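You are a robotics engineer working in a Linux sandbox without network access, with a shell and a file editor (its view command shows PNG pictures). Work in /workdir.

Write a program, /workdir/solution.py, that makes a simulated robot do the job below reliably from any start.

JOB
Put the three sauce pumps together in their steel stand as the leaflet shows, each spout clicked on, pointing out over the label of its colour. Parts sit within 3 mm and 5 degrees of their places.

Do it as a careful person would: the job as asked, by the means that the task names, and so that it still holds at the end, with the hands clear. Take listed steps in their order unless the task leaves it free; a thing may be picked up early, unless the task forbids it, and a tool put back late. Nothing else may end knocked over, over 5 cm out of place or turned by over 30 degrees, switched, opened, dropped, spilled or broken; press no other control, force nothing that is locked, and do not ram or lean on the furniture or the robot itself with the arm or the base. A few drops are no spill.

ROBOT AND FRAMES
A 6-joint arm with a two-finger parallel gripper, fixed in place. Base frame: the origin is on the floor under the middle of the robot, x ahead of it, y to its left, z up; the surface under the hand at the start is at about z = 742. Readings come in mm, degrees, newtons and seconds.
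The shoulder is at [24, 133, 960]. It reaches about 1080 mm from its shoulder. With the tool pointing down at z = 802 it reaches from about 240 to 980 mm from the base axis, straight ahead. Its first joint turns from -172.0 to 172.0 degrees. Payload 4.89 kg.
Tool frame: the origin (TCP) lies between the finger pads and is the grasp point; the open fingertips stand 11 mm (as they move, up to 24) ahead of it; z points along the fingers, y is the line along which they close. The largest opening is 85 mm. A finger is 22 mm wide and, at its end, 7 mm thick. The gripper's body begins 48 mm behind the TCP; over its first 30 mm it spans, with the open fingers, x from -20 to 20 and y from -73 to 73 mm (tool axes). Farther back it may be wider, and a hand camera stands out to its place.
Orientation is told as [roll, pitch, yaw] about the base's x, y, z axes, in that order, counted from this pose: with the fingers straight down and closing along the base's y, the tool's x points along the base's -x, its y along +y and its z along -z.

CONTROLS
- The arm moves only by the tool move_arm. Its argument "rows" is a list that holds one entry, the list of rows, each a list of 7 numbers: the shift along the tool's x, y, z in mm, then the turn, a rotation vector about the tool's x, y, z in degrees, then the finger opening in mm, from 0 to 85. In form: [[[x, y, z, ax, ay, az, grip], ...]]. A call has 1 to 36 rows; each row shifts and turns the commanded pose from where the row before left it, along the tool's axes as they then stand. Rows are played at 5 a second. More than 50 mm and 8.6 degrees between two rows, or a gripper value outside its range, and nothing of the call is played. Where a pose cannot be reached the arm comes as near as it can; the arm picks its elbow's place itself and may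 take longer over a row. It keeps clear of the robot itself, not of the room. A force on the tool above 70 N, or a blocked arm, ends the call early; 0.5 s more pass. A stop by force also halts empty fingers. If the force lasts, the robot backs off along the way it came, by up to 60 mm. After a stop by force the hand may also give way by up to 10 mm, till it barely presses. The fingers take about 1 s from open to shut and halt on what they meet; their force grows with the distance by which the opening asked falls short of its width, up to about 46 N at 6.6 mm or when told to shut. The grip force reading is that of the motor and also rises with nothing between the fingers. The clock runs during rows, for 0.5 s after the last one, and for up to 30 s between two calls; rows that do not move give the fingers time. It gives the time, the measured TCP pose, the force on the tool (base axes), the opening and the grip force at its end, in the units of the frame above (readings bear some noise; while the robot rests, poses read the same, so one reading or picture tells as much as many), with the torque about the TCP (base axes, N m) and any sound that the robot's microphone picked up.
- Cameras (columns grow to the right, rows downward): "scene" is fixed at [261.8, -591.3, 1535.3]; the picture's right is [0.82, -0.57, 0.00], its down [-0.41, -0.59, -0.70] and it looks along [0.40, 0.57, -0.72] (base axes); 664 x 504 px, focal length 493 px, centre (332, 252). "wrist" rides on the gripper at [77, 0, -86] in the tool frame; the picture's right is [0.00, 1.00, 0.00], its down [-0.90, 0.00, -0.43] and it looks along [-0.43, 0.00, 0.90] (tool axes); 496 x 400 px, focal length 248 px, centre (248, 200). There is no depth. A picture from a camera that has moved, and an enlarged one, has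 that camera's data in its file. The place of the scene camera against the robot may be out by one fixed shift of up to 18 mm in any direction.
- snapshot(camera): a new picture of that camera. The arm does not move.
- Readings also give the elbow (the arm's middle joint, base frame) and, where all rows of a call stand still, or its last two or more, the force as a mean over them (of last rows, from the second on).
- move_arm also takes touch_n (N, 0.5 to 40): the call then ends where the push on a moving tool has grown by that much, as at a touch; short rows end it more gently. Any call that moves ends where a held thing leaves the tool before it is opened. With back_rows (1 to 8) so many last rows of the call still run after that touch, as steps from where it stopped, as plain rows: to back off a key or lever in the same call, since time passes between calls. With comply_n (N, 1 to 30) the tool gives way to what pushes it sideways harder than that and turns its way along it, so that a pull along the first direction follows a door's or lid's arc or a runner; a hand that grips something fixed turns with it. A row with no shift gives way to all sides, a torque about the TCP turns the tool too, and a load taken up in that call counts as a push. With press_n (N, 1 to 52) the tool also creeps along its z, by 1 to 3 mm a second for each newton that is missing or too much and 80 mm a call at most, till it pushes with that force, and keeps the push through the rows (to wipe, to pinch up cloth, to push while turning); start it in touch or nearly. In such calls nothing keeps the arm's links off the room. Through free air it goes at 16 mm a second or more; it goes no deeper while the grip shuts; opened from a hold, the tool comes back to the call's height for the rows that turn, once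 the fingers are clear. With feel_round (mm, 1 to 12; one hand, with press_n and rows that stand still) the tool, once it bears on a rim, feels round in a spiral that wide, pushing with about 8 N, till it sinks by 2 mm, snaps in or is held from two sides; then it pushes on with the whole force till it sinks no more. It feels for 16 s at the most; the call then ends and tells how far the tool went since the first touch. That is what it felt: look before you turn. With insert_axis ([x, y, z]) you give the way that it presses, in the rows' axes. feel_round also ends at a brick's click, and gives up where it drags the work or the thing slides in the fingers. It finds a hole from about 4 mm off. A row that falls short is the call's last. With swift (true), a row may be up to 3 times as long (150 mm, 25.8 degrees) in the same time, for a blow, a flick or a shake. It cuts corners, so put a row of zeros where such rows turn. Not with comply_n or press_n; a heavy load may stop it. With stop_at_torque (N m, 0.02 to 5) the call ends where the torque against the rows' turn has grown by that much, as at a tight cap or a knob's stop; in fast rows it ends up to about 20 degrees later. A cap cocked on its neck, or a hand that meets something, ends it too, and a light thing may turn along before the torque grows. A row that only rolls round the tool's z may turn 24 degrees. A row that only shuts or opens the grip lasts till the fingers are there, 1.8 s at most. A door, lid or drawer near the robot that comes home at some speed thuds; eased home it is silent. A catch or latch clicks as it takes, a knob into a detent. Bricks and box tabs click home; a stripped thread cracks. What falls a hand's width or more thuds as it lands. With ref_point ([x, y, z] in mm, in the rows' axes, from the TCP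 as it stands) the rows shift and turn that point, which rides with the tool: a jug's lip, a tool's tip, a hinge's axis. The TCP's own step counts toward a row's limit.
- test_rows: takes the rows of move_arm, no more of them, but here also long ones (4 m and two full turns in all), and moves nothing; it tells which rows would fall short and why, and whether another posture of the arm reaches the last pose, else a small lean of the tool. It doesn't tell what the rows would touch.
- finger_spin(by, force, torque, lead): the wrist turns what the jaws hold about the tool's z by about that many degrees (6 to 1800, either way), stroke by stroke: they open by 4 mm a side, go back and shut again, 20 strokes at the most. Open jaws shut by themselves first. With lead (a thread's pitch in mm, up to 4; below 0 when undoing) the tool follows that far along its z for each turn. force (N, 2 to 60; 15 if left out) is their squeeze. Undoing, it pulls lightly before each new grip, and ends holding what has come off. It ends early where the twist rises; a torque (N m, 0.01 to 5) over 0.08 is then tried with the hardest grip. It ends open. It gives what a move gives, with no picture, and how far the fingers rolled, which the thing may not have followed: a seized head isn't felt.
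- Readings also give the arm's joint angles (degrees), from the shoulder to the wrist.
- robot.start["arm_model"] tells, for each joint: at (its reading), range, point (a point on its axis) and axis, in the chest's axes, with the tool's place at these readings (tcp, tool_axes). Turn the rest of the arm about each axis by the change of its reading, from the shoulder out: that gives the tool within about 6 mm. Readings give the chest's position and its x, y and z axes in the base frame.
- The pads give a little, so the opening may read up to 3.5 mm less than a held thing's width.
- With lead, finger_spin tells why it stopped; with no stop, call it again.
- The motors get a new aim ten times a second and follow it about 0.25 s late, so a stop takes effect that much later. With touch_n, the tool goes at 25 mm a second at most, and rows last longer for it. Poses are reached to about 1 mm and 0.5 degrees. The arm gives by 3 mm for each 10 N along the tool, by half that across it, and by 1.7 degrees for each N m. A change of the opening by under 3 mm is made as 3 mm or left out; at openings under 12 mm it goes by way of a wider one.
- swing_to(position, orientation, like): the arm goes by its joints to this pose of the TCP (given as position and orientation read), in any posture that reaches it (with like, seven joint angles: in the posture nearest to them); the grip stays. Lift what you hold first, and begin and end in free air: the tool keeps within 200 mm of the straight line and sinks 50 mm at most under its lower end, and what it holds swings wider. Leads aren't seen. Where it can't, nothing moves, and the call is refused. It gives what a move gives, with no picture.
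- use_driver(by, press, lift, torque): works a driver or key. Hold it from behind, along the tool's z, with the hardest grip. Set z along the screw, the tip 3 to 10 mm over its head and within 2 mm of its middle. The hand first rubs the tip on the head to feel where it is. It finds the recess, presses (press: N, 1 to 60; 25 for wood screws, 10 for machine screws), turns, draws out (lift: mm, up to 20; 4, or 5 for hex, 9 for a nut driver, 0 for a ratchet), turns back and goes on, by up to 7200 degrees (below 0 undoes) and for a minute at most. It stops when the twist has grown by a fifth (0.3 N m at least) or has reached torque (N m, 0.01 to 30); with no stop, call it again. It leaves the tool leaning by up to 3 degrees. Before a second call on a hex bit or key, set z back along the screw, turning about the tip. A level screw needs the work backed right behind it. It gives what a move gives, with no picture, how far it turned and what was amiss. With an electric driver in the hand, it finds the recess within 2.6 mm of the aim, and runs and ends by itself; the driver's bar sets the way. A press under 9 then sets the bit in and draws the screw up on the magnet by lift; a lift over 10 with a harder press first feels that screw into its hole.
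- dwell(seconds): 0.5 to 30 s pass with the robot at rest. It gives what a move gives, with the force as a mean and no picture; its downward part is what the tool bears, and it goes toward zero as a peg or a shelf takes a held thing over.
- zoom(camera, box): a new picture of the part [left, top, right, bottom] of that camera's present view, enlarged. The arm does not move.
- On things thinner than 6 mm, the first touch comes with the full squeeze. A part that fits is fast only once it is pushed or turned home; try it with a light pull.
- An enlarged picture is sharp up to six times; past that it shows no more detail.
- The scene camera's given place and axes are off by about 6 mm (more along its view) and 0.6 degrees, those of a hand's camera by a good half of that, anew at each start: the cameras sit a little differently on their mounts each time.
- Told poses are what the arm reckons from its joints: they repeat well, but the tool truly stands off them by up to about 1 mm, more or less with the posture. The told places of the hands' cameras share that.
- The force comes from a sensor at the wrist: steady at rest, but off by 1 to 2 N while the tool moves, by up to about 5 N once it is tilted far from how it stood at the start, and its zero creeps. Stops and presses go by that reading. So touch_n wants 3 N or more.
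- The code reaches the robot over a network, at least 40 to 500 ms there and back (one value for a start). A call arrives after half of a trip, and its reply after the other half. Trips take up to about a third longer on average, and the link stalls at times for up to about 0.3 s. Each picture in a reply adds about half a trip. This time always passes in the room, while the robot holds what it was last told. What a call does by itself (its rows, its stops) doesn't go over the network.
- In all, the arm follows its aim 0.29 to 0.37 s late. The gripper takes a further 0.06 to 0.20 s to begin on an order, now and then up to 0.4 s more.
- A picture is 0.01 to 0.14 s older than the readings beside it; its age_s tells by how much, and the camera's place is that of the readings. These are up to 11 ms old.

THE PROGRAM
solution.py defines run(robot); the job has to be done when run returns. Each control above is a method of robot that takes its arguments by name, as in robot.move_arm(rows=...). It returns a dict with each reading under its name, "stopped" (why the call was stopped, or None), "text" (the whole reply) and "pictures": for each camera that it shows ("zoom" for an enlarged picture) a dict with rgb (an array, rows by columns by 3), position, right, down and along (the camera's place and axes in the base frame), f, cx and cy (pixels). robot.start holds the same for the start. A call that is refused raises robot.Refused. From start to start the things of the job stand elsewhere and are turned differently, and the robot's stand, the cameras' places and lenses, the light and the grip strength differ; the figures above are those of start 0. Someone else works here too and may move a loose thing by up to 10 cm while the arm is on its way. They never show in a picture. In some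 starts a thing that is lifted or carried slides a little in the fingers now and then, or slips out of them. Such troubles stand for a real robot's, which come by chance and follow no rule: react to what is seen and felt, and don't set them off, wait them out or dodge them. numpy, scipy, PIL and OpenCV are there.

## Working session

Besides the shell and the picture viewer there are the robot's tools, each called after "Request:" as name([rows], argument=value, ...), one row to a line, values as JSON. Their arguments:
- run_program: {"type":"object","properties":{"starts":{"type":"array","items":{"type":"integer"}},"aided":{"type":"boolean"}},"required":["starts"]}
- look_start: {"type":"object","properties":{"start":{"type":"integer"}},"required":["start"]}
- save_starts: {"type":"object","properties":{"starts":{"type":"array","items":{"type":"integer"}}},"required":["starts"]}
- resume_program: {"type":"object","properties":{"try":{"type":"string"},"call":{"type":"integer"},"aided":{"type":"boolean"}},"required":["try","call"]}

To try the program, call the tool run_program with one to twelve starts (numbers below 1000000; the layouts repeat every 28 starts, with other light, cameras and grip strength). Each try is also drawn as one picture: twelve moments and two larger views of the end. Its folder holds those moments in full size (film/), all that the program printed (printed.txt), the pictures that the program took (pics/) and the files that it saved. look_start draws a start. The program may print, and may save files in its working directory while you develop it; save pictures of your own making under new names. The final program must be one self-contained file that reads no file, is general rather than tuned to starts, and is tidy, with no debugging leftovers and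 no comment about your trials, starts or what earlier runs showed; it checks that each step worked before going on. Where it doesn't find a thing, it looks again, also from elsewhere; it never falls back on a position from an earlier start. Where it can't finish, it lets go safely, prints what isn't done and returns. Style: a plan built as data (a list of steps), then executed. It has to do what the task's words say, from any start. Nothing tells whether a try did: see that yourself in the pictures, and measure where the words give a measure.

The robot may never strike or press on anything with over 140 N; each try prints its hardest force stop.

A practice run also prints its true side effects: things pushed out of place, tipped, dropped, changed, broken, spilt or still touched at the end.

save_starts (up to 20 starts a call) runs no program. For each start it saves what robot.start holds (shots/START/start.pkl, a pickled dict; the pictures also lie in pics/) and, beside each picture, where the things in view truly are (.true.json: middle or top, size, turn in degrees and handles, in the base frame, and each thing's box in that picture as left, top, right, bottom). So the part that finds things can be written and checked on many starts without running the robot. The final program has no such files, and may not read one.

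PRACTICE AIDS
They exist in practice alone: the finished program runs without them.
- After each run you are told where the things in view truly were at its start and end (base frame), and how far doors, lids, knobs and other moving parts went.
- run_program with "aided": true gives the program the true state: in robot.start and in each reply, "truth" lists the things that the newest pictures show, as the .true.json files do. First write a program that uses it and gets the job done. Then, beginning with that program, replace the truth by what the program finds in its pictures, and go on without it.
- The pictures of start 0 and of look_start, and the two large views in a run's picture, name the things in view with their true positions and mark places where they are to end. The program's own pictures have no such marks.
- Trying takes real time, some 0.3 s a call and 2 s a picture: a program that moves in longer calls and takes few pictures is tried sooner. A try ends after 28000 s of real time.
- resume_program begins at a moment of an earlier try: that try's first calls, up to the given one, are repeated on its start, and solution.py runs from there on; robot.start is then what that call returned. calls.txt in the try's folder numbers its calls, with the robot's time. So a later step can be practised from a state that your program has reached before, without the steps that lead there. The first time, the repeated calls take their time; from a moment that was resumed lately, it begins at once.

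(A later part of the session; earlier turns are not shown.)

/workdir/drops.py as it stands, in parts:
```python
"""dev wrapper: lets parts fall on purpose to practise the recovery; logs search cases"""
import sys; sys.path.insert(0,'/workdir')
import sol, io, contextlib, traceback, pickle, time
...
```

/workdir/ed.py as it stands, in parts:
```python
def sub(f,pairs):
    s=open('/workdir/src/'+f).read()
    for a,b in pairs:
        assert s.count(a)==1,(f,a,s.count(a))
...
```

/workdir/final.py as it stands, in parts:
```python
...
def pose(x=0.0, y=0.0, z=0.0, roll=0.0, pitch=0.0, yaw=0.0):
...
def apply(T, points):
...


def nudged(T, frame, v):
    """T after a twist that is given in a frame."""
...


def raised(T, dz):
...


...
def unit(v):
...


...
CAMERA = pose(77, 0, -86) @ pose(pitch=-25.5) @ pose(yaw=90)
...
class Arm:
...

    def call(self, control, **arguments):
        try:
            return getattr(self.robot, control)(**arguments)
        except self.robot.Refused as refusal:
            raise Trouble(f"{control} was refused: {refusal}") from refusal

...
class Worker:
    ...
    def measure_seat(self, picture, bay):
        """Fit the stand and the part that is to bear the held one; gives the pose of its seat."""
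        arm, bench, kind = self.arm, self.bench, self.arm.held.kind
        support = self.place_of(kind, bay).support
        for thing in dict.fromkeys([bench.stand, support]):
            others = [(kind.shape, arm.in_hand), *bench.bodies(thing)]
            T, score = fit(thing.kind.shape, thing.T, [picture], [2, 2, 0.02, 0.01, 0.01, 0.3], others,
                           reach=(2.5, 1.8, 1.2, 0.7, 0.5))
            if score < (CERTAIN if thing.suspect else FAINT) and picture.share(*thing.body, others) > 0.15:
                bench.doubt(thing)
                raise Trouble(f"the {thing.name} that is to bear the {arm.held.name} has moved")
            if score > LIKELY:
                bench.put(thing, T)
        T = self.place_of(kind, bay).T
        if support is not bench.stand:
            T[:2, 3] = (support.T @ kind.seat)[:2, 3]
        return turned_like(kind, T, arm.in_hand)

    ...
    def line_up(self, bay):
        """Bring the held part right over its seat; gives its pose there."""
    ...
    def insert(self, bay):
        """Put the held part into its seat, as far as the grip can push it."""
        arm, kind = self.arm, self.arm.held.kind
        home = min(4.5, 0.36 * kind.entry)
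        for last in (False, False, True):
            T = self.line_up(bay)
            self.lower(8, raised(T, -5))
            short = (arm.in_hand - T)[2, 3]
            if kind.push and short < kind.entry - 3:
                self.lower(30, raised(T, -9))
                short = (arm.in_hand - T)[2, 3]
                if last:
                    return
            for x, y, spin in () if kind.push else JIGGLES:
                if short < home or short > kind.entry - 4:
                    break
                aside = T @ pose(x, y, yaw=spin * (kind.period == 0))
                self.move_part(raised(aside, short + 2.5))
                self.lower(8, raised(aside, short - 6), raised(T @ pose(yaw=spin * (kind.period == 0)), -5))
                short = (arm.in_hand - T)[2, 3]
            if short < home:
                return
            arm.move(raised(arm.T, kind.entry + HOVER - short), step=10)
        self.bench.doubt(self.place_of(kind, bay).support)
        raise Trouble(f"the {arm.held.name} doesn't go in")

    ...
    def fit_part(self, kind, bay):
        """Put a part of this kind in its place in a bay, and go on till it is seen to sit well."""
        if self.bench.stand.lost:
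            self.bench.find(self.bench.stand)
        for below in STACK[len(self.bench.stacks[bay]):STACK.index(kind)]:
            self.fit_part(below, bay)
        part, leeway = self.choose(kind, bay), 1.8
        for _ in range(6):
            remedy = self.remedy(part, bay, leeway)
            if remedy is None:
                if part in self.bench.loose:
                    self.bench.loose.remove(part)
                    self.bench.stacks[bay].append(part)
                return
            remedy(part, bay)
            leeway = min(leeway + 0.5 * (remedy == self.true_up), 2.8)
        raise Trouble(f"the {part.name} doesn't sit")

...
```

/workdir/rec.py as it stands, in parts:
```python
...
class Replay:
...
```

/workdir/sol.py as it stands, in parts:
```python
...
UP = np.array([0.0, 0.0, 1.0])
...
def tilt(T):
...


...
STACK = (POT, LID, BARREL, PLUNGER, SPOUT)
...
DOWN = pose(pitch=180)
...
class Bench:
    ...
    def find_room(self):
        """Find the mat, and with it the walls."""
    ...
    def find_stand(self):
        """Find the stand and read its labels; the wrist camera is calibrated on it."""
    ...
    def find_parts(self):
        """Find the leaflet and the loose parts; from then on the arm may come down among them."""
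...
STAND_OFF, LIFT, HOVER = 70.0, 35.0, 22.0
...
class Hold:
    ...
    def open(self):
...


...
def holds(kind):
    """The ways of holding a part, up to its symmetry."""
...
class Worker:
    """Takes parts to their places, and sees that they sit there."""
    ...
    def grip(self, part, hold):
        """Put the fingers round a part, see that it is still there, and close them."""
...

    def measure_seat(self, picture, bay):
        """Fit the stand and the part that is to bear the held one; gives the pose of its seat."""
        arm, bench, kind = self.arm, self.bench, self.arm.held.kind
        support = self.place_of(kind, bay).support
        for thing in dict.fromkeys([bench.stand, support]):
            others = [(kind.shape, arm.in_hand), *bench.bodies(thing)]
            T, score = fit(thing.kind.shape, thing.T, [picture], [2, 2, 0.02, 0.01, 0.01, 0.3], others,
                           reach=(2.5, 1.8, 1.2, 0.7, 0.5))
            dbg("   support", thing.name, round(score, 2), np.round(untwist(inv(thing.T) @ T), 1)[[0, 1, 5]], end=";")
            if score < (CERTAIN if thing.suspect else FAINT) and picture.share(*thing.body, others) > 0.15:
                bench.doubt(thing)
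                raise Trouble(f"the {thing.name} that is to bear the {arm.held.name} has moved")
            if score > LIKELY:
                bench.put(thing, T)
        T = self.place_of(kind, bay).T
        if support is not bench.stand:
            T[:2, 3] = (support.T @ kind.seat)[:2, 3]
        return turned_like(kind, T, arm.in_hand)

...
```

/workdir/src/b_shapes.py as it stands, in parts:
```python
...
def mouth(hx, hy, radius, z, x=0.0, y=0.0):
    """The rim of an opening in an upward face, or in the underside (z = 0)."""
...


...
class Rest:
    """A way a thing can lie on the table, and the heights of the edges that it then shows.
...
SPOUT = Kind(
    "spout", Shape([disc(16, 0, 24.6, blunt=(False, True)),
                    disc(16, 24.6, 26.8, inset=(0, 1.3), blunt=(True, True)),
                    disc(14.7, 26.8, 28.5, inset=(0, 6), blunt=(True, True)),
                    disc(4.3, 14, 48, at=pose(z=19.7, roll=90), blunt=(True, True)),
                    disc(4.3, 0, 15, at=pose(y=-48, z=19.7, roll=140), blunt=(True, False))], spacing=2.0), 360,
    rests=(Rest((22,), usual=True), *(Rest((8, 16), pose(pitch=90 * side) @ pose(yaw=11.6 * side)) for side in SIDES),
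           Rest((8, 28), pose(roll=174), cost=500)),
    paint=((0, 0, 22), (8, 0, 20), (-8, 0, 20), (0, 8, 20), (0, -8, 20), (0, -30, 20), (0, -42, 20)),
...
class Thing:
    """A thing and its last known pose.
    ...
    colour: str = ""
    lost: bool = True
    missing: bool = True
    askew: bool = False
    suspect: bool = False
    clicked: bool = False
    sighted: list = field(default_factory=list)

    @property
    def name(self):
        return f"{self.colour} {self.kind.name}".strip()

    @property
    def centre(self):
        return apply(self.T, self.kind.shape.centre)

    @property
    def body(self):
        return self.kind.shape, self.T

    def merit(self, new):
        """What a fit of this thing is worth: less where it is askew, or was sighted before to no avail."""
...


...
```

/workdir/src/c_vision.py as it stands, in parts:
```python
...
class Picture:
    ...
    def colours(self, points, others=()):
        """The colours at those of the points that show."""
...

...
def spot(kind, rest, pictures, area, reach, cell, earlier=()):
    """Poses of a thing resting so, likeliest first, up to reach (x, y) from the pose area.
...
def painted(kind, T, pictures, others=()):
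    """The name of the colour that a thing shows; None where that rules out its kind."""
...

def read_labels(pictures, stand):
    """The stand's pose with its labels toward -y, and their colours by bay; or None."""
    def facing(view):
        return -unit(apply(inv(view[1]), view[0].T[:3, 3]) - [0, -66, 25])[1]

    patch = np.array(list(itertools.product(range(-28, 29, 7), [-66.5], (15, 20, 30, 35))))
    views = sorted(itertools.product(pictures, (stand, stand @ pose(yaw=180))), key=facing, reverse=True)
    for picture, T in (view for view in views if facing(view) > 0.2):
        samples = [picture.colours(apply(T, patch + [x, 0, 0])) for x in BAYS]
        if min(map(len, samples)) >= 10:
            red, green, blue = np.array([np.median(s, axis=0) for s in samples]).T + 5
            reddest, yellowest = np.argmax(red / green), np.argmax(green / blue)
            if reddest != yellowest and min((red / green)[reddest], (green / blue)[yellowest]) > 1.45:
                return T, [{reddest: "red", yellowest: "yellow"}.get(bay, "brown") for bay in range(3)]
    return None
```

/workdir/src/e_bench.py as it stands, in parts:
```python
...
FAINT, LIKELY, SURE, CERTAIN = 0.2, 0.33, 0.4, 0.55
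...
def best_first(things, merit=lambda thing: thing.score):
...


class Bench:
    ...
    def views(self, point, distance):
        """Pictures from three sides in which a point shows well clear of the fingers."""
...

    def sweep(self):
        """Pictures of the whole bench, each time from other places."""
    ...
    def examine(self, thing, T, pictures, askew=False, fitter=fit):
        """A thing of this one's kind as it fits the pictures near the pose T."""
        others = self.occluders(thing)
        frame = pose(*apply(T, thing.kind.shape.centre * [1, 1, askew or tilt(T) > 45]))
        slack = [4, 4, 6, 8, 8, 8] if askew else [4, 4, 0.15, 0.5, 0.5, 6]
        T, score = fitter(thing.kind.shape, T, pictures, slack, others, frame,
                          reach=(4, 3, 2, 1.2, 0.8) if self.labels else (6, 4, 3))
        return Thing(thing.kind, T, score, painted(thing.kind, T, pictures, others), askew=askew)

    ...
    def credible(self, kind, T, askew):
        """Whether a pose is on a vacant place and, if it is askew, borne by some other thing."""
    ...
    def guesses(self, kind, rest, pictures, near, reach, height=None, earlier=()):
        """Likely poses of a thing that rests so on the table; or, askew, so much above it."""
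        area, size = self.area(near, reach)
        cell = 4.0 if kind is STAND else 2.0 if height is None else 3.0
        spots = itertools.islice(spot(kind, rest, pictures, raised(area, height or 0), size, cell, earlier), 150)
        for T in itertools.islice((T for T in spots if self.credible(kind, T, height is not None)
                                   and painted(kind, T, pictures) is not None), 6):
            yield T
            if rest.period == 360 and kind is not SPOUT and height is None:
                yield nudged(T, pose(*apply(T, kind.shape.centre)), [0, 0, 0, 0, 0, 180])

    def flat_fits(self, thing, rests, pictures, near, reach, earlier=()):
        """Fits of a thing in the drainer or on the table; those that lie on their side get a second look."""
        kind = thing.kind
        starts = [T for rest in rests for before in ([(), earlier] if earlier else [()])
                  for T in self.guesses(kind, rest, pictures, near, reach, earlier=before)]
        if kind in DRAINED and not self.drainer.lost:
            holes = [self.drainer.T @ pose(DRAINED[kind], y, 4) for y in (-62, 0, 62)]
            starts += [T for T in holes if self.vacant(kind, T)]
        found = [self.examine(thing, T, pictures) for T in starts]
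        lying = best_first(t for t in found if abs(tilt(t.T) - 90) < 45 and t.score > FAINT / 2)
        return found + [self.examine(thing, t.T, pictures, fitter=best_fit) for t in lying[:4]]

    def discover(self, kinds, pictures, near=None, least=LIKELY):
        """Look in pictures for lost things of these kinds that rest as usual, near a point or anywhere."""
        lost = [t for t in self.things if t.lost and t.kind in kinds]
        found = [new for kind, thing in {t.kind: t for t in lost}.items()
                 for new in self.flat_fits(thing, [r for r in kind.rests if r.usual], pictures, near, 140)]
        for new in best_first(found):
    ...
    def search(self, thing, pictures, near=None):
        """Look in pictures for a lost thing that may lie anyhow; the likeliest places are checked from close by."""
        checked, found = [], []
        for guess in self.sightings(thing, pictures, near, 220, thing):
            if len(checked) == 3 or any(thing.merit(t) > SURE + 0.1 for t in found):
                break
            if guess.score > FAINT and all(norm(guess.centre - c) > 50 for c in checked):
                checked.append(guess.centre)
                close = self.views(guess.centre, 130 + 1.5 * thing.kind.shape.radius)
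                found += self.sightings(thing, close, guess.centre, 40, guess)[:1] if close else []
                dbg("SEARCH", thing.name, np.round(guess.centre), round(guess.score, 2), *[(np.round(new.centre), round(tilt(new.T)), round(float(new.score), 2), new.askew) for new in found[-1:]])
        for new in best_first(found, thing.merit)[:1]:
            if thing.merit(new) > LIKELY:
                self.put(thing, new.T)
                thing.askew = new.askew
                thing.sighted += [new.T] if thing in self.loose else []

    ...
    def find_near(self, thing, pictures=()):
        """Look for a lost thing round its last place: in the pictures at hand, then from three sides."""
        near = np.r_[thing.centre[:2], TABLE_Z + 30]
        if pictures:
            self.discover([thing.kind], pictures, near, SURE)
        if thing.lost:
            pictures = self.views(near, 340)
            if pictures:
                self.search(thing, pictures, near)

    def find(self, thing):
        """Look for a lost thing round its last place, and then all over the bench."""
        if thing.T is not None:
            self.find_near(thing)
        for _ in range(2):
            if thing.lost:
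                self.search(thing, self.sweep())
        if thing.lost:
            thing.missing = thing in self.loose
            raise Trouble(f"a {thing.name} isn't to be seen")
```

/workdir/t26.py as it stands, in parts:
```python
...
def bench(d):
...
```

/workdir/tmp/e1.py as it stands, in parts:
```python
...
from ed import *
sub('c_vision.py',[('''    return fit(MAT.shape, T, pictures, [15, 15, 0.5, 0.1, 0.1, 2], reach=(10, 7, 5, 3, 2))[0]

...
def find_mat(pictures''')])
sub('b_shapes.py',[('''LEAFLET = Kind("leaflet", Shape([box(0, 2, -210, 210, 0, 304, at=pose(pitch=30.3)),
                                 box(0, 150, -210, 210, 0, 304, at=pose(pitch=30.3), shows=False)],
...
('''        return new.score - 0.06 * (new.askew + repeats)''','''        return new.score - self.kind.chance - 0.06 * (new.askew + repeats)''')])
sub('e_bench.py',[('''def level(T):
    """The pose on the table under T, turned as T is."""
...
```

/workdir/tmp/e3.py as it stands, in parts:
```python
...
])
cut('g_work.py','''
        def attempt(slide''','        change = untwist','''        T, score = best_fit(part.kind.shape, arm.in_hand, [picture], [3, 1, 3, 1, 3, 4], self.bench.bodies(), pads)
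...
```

```bash
cd /workdir; cp -r src tmp/src_049; cat > tmp/e2.py <<'E'
import sys; sys.path.insert(0,'/workdir')
from ed import *
sub('b_shapes.py',[('''blunt=(True, False))], spacing=2.0), 360,
''','''blunt=(True, False))],
                   [mouth(5.2, 5.2, 5.2, 0)], spacing=2.0), 360,
'''),
('''           Rest((8, 28), pose(roll=174), cost=500)),''','''           Rest((8, 28), pose(roll=174), cost=500), Rest((8, 28), pose(roll=180), cost=np.inf)),''')])
sub('c_vision.py',[('''def read_labels(''','''def shows_bore(T, pictures, others=()):
    """Whether a spout shows its dark bore where, in the pose T, its dome would be."""
    ratios = []
    for p in pictures:
        middle, ring = (p.colours(apply(T, mouth(r, r, r, 28)), others)[:, 0] for r in (2, 10))
        if unit(apply(inv(T), p.T[:3, 3]))[2] > 0.5 and min(len(middle), len(ring)) > 24:
            ratios.append(np.median(middle) / (np.percentile(ring, 30) + 1))
    return bool(ratios) and np.median(ratios) < 0.65


def read_labels(''')])
sub('e_bench.py',[('''        return Thing(thing.kind, T, score, painted(''','''        if thing.kind is SPOUT and shows_bore(T, pictures, others):
            score = 0.0
        return Thing(thing.kind, T, score, painted('''),
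('''        spots = itertools.islice(spot(kind, rest, pictures, raised(area, height or 0), size, cell, earlier), 150)
        for T in itertools.islice((T for T in spots if self.credible(kind, T, height is not None)
                                   and painted(kind, T, pictures) is not None), 6):
            yield T
            if rest.period == 360 and kind is not SPOUT and height is None:
                yield nudged(T, pose(*apply(T, kind.shape.centre)), [0, 0, 0, 0, 0, 180])
''','''        taken, enough = [], 12 if near is None and height is None else 6
        for T in itertools.islice(spot(kind, rest, pictures, raised(area, height or 0), size, cell, earlier), 200):
            centre = apply(T, kind.shape.centre)
            if (sum(norm(centre - c) < kind.shape.radius for c in taken) < enough // 3 - 1 + 2 * (near is not None)
                    and self.credible(kind, T, height is not None) and painted(kind, T, pictures) is not None):
                taken.append(centre)
                yield T
                if rest.period == 360 and kind is not SPOUT and height is None:
                    yield nudged(T, pose(*centre), [0, 0, 0, 0, 0, 180])
                if len(taken) == enough:
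                    return
'''),
('''        """Look in pictures for a lost thing that may lie anyhow; the likeliest places are checked from close by."""
''','''        """Fits, from close by, at the places where the pictures most likely show a thing that may lie anyhow."""
'''),
('''        for new in best_first(found, thing.merit)[:1]:
            if thing.merit(new) > LIKELY:
''','''        return found

    def accept(self, thing, found, least):
        """Take the best of some fits for a lost thing, if it is good enough."""
        for new in best_first(found, thing.merit)[:1]:
            if thing.merit(new) > least:
'''),
('''        """Look for a lost thing round its last place: in the pictures at hand, then from three sides."""
''','''        """Look for a lost thing round its last place: in the pictures at hand, then from three sides.

        Gives the fits that were considered.
        """
'''),
('''        if thing.lost:
            pictures = self.views(near, 340)
            if pictures:
                self.search(thing, pictures, near)
''','''        pictures = self.views(near, 340) if thing.lost else []
        found = self.search(thing, pictures, near) if pictures else []
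        self.accept(thing, found, SURE)
        return found
'''),
('''        """Look for a lost thing round its last place, and then all over the bench."""
        if thing.T is not None:
            self.find_near(thing)
        for _ in range(2):
            if thing.lost:
                self.search(thing, self.sweep())
''','''        """Look for a lost thing round its last place, and then all over the bench; a weak fit is taken last."""
        found = [] if thing.T is None else self.find_near(thing)
        for least in (SURE, LIKELY):
            if thing.lost:
                found += self.search(thing, self.sweep())
                self.accept(thing, found, least)
''')])
sub('e_bench.py',[('''            if (sum(norm(centre - c) < kind.shape.radius for c in taken) < enough // 3 - 1 + 2 * (near is not None)
                    and self.credible(kind, T, height is not None) and painted(kind, T, pictures) is not None):
''','''            crowded = sum(norm(centre - c) < kind.shape.radius for c in taken) >= (2 if near is None else 4)
            if not crowded and self.credible(kind, T, height is not None) and painted(kind, T, pictures) is not None:
''')])
sub('d_arm.py',[('''    def call(self, control''','''    @property
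    def grazing(self):
        """Whether the wrist camera looks so flat that it can't tell how far off a seat is."""
        return (self.T @ CAMERA)[2, 2] > -0.45

    def call(self, control''')])
sub('g_work.py',[('''        for thing in dict.fromkeys([bench.stand, support]):
''','''        for thing in () if arm.grazing else dict.fromkeys([bench.stand, support]):
'''),
('''        for last in (False, False, True):
            T = self.line_up(bay)
''','''        for farther, last in ((0, False), (3, False), (-3, True)):
            T = self.line_up(bay)
            if arm.grazing:
                T = pose(*farther * (arm.T @ CAMERA)[:2, 2]) @ T
'''),
('''            if remedy is None:
''','''            if remedy is None:
                part.sighted = []
''')])
E
python tmp/e2.py; sh build.sh; awk 'length>120' final.py; grep -n "STOPOVER\|lean [4-9][0-9]" runs/04[0-9]*/out.txt | cut -c1-110 | head -50; cat drops.py
```

```text
runs/041_start109/out.txt:11:STOPOVER barrel 86 86
runs/041_start109/out.txt:14:   barrel [389. 379. 755.] lean 63
runs/041_start109/out.txt:35:STOPOVER barrel 87 86
runs/041_start109/out.txt:38:   barrel [388. 380. 754.] lean 63
runs/041_start109/out.txt:57:STOPOVER barrel 87 86
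runs/041_start109/out.txt:60:   barrel [389. 380. 754.] lean 63
runs/042_start109/out.txt:14:STOPOVER plunger 87 86
runs/042_start109/out.txt:17:   plunger [391. 379. 753.] lean 41
runs/042_start109/out.txt:57:STOPOVER plunger 86 86
runs/042_start109/out.txt:60:   plunger [391. 379. 753.] lean 41
runs/042_start109/out.txt:93:   red spout [ 493. -437.  752.] lean 48
runs/044_start125/out.txt:128:STOPOVER yellow spout 0 0
runs/048_start130/out.txt:127:STOPOVER yellow spout 0 0
runs/048_start132/out.txt:71:   barrel [1020. -398.  796.] lean 45
runs/048_start135/out.txt:139:STOPOVER brown spout 91 90
runs/048_start135/out.txt:142:   brown spout [469. 166. 752.] lean 46
runs/049_start142/out.txt:44:   lid [688. 576. 753.] lean 45
runs/049_start142/out.txt:46:STOPOVER lid 165 165
runs/049_start142/out.txt:49:   lid [422. 532. 752.] lean 50
runs/049_start142/out.txt:51:STOPOVER lid 165 48
runs/049_start142/out.txt:89:STOPOVER barrel 87 86
runs/049_start142/out.txt:95:STOPOVER barrel 87 86
runs/049_start142/out.txt:98:   barrel [422. 528. 757.] lean 63
runs/049_start145/out.txt:20:   pot [726. 229. 768.] lean 43
runs/049_start147/out.txt:182:STOPOVER yellow spout 175 174
runs/049_start147/out.txt:185:   yellow spout [456. 343. 753.] lean 45
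runs/049_start147/out.txt:187:STOPOVER yellow spout 175 90
runs/049_start147/out.txt:190:   yellow spout [457. 343. 752.] lean 46
runs/049_start147/out.txt:207:   yellow spout [577. 340. 753.] lean 48
"""dev wrapper: lets parts fall on purpose to practise the recovery; logs search cases"""
import sys; sys.path.insert(0,'/workdir')
import sol, io, contextlib, traceback, pickle, time
from sol import *
from rec import Recorder
import st
CHANCE,NEAR,KINDS,FORCE=1,0.6,(BARREL,PLUNGER,SPOUT),1
import glob
def run(robot):
    rec=robot=Recorder(robot); out=io.StringIO(); rng=np.random.default_rng(int(time.time()))
    if robot.start['time_s']>1: robot.start['pictures']=robot.robot.snapshot(camera='wrist')['pictures']
    oi=Picture.__init__
    def init(s,data,*a,**k): oi(s,data,*a,**k); s.jpg=cv2.imencode('.png',np.asarray(data['rgb']).astype('uint8'))[1]
    Picture.__init__=init
    op=Arm.picture
    def picture(s,*a):
        p=op(s,*a); p.opening=round(s.opening); return p
    Arm.picture=picture
    pack=lambda p: dict(data=dict(png=p.jpg,position=p.T[:3,3],right=p.T[:3,0],down=p.T[:3,1],along=p.T[:3,2],f=p.f,cx=p.middle[0]+.5,cy=p.middle[1]+.5),handT=p.hand[1],opening=p.opening,white=p.white)
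    def truth(n=7): return list({(t['name'],tuple(np.round(np.array(t['centre'])/8))):t for _,_,r in rec.log[-n:] for t in r.get('truth') or []}.values())
    S=[]
    def case(s,thing,pictures,near,reach,tag):
        S.append(dict(tag=tag,i=len(rec.log)-1,kind=thing.kind.name,colour=thing.colour,pics=[pack(p) for p in pictures],near=near,reach=reach,truth=truth(2*len(pictures)),mat=s.mat,fixed=[t for _,t in s.fixed],things=[(t.kind.name,t.colour,t.T,t.lost,t is thing) for t in s.things]))
    osi=Bench.sightings
    def sightings(s,thing,pictures,near,reach):
        case(s,thing,pictures,near,reach,'search'); return osi(s,thing,pictures,near,reach)
    Bench.sightings=sightings
    oc=Worker.carry; seen=set()
    def carry(w,place):
        arm,b=w.arm,w.bench; part=arm.held
        if part not in seen and place.support and part.kind in KINDS:
            seen.add(part)
            if rng.random()<CHANCE:
                for _ in range(40):
                    if rng.random()<NEAR:
                        c=[t for t in [b.stand,b.drainer,b.drainer,*b.loose] if not t.lost and t is not part and (t.kind is not BARREL or rng.random()<.3)]
                        t=min(rng.choice(c,3),key=lambda t:norm(t.centre-part.centre)); x=apply(t.T,t.kind.shape.hull[rng.integers(len(t.kind.shape.hull))]); x=x+unit((x-t.centre)*[1,1,0])*rng.uniform(0,45)
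                    else: x=part.centre+np.r_[rng.normal(0,50,2),0]
                    if clearance([(part.kind.shape,pose(*x[:2],TABLE_Z+60))],[t.body for s in b.stacks for t in s] or [TABLE])<15: continue
                    c=apply(arm.in_hand,part.kind.shape.centre); x[2]=TABLE_Z+rng.uniform(70,150)
                    T=pose(*x)@twist(np.r_[0,0,0,rng.normal(0,24,2),rng.normal(0,30)])@pose(*-c)@arm.T
                    if room_for(T,85,b.bodies(),(part.kind.shape,arm.hold.H))>ROOMY-1 and b.travel(T):
                        arm.held=None; arm.fingers(min(85,arm.opening+35)); robot.dwell(seconds=1.0)
                        part.T,part.lost=raised(part.kind.resting(part.kind.rests[0],0,*x[:2]+rng.normal(0,30,2)),TABLE_Z),True
                        robot.snapshot(camera='scene')
                        t=min((t for t in truth(3) if part.kind.name in t['name']),key=lambda t:norm((np.array(t['centre'])-x)[:2]),default=None)
                        print('DROP',len(rec.log)-1,part.name,t and (t['centre'],t['tilt'])); raise Trouble('slipped')
        return oc(w,place)
    Worker.carry=carry
    opu=Worker.pick_up; forced=set()
    def pick_up(w,part,goal):
        if FORCE and part in seen and part not in forced and not part.askew:
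            forced.add(part); ocost=Transfer.cost; T0=part.centre
            if part.kind in (BARREL,PLUNGER) and tilt(part.T)>45:
                Transfer.cost=lambda s,place,hold,T: np.inf if place is s.here and s.part is part and hold.grip is not part.kind.grips[-1] else ocost(s,place,hold,T)
                try: print('FORCE pinch'); return opu(w,part,goal)
                except Stuck: print('no pinch')
                finally: Transfer.cost=ocost
            elif part.kind in (LID,SPOUT):
                ot=Transfer.taking; Transfer.taking=lambda s,T: np.inf if norm(apply(T,part.kind.shape.centre)-T0)<40 else ot(s,T)
                try: d=plan_drag(w.bench,part)
                finally: Transfer.taking=ot
                print('FORCE drag',d and round(tilt(d[1][0]@DOWN)),np.round(T0))
                if d: w.drag(part,*d)
        return opu(w,part,goal)
    Worker.pick_up=pick_up
    try:
        with contextlib.redirect_stdout(out):
            w=Worker(robot); dead=set(); resumed=robot.start['time_s']>1
            if resumed: w=st.restore(min(glob.glob('/workdir/tmp/state/*.pkl'),key=lambda f:np.linalg.norm(pickle.load(open(f,'rb'))['arm'][:3,3]-robot.start['position'])),robot)
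            for step in make_plan(w):
                bay=step.arguments[1] if step.arguments else None
                if bay in dead or step.stage=='check' or resumed and (bay is None or len(w.bench.stacks[bay])>STACK.index(step.arguments[0])): continue
                def again(*a,f=step.action):
                    w.arm.robot.i=len(rec.log)-1; st.dump(w,'state_%03d.pkl'%(len(rec.log)-1)); f(*a)
                if bay is not None: step.action=again
                if not (carry_out(step,w)): print('DEAD',step.what,len(rec.log)-1); dead.add(bay)
    except Exception: out.write('CRASH '+traceback.format_exc()[-700:])
    finally:
        rec.save(); open('out.txt','w').write(out.getvalue()); pickle.dump(S,open('cases.pkl','wb'))
        print('\n'.join(l[:110] for l in out.getvalue().split('\n') if l.startswith(('DEAD','CRASH','  File'))), out.getvalue().count('DROP'),'drops')
```

```bash
cd /workdir; cat > tmp/e3.py <<'E'
import sys; sys.path.insert(0,'/workdir')
from ed import *
sub('d_arm.py',[('''    @property
    def grazing(self):
        """Whether the wrist camera looks so flat that it can't tell how far off a seat is."""
        return (self.T @ CAMERA)[2, 2] > -0.45

''','')])
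sub('g_work.py',[('''        for thing in () if arm.grazing else dict.fromkeys([bench.stand, support]):
''','''        for thing in () if self.blind_way().any() else dict.fromkeys([bench.stand, support]):
'''),
('''            T = self.line_up(bay)
            if arm.grazing:
                T = pose(*farther * (arm.T @ CAMERA)[:2, 2]) @ T
''','''            T = self.line_up(bay)
            T = pose(*farther * self.blind_way()) @ T
'''),
('''    def measure_seat(''','''    def blind_way(self):
        """The direction in which the camera can't place the seat under the held part, if it sees that edge on."""
        sight = unit(apply(self.arm.in_hand, -HOVER * UP) - (self.arm.T @ CAMERA)[:3, 3])
        return sight[:2] * (sight[2] > -0.33)

    def measure_seat(''')])
E
python tmp/e3.py; sh build.sh; awk 'length>120' final.py; python - <<'E'
from sol import *
for k in STACK:
    o=set()
    for h in holds(k):
        if h.grip.seats:
            tool=inv(h.H); s=unit(-HOVER*UP-(tool@CAMERA)[:3,3])
            if s[2]>-0.45: o.add((round(tilt(tool@DOWN)),round(s[2],2)))
    print(k.name,sorted(o))
E
python t41.py runs/049_start133 940 -417 >/dev/null; cat > t46.py <<'E'
import sys,sol,rec,numpy as np,io,contextlib,time
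from sol import *
for run in sys.argv[1:]:
    r=rec.Replay(run); w=Worker(r); b=w.bench; out=io.StringIO(); t=time.time()
    with contextlib.redirect_stdout(out):
        try: b.find_room(); b.find_stand(); b.find_parts()
        except rec.End: print('END')
    L=out.getvalue().split('\n')
    print(run[5:],sum(l.startswith('   parts') for l in L),open(run+'/out.txt').read().count('   parts'),[t.name for t in b.things if t.lost],'%.0fs'%(time.time()-t),min(round(float(t.score),2) for t in b.loose),flush=True)
E
timeout 500 python t46.py runs/049_start133 runs/048_start126 runs/048_start132 runs/049_start141
```

```text
pot []
lid []
barrel []
plunger []
spout [(45, np.float64(-0.42)), (45, np.float64(-0.31)), (54, np.float64(-0.16))]
049_start133 1 3 [] 43s 0.36
048_start126 1 3 [] 45s 0.41
048_start132 2 2 [] 45s 0.38
049_start141 1 1 [] 41s 0.45
```

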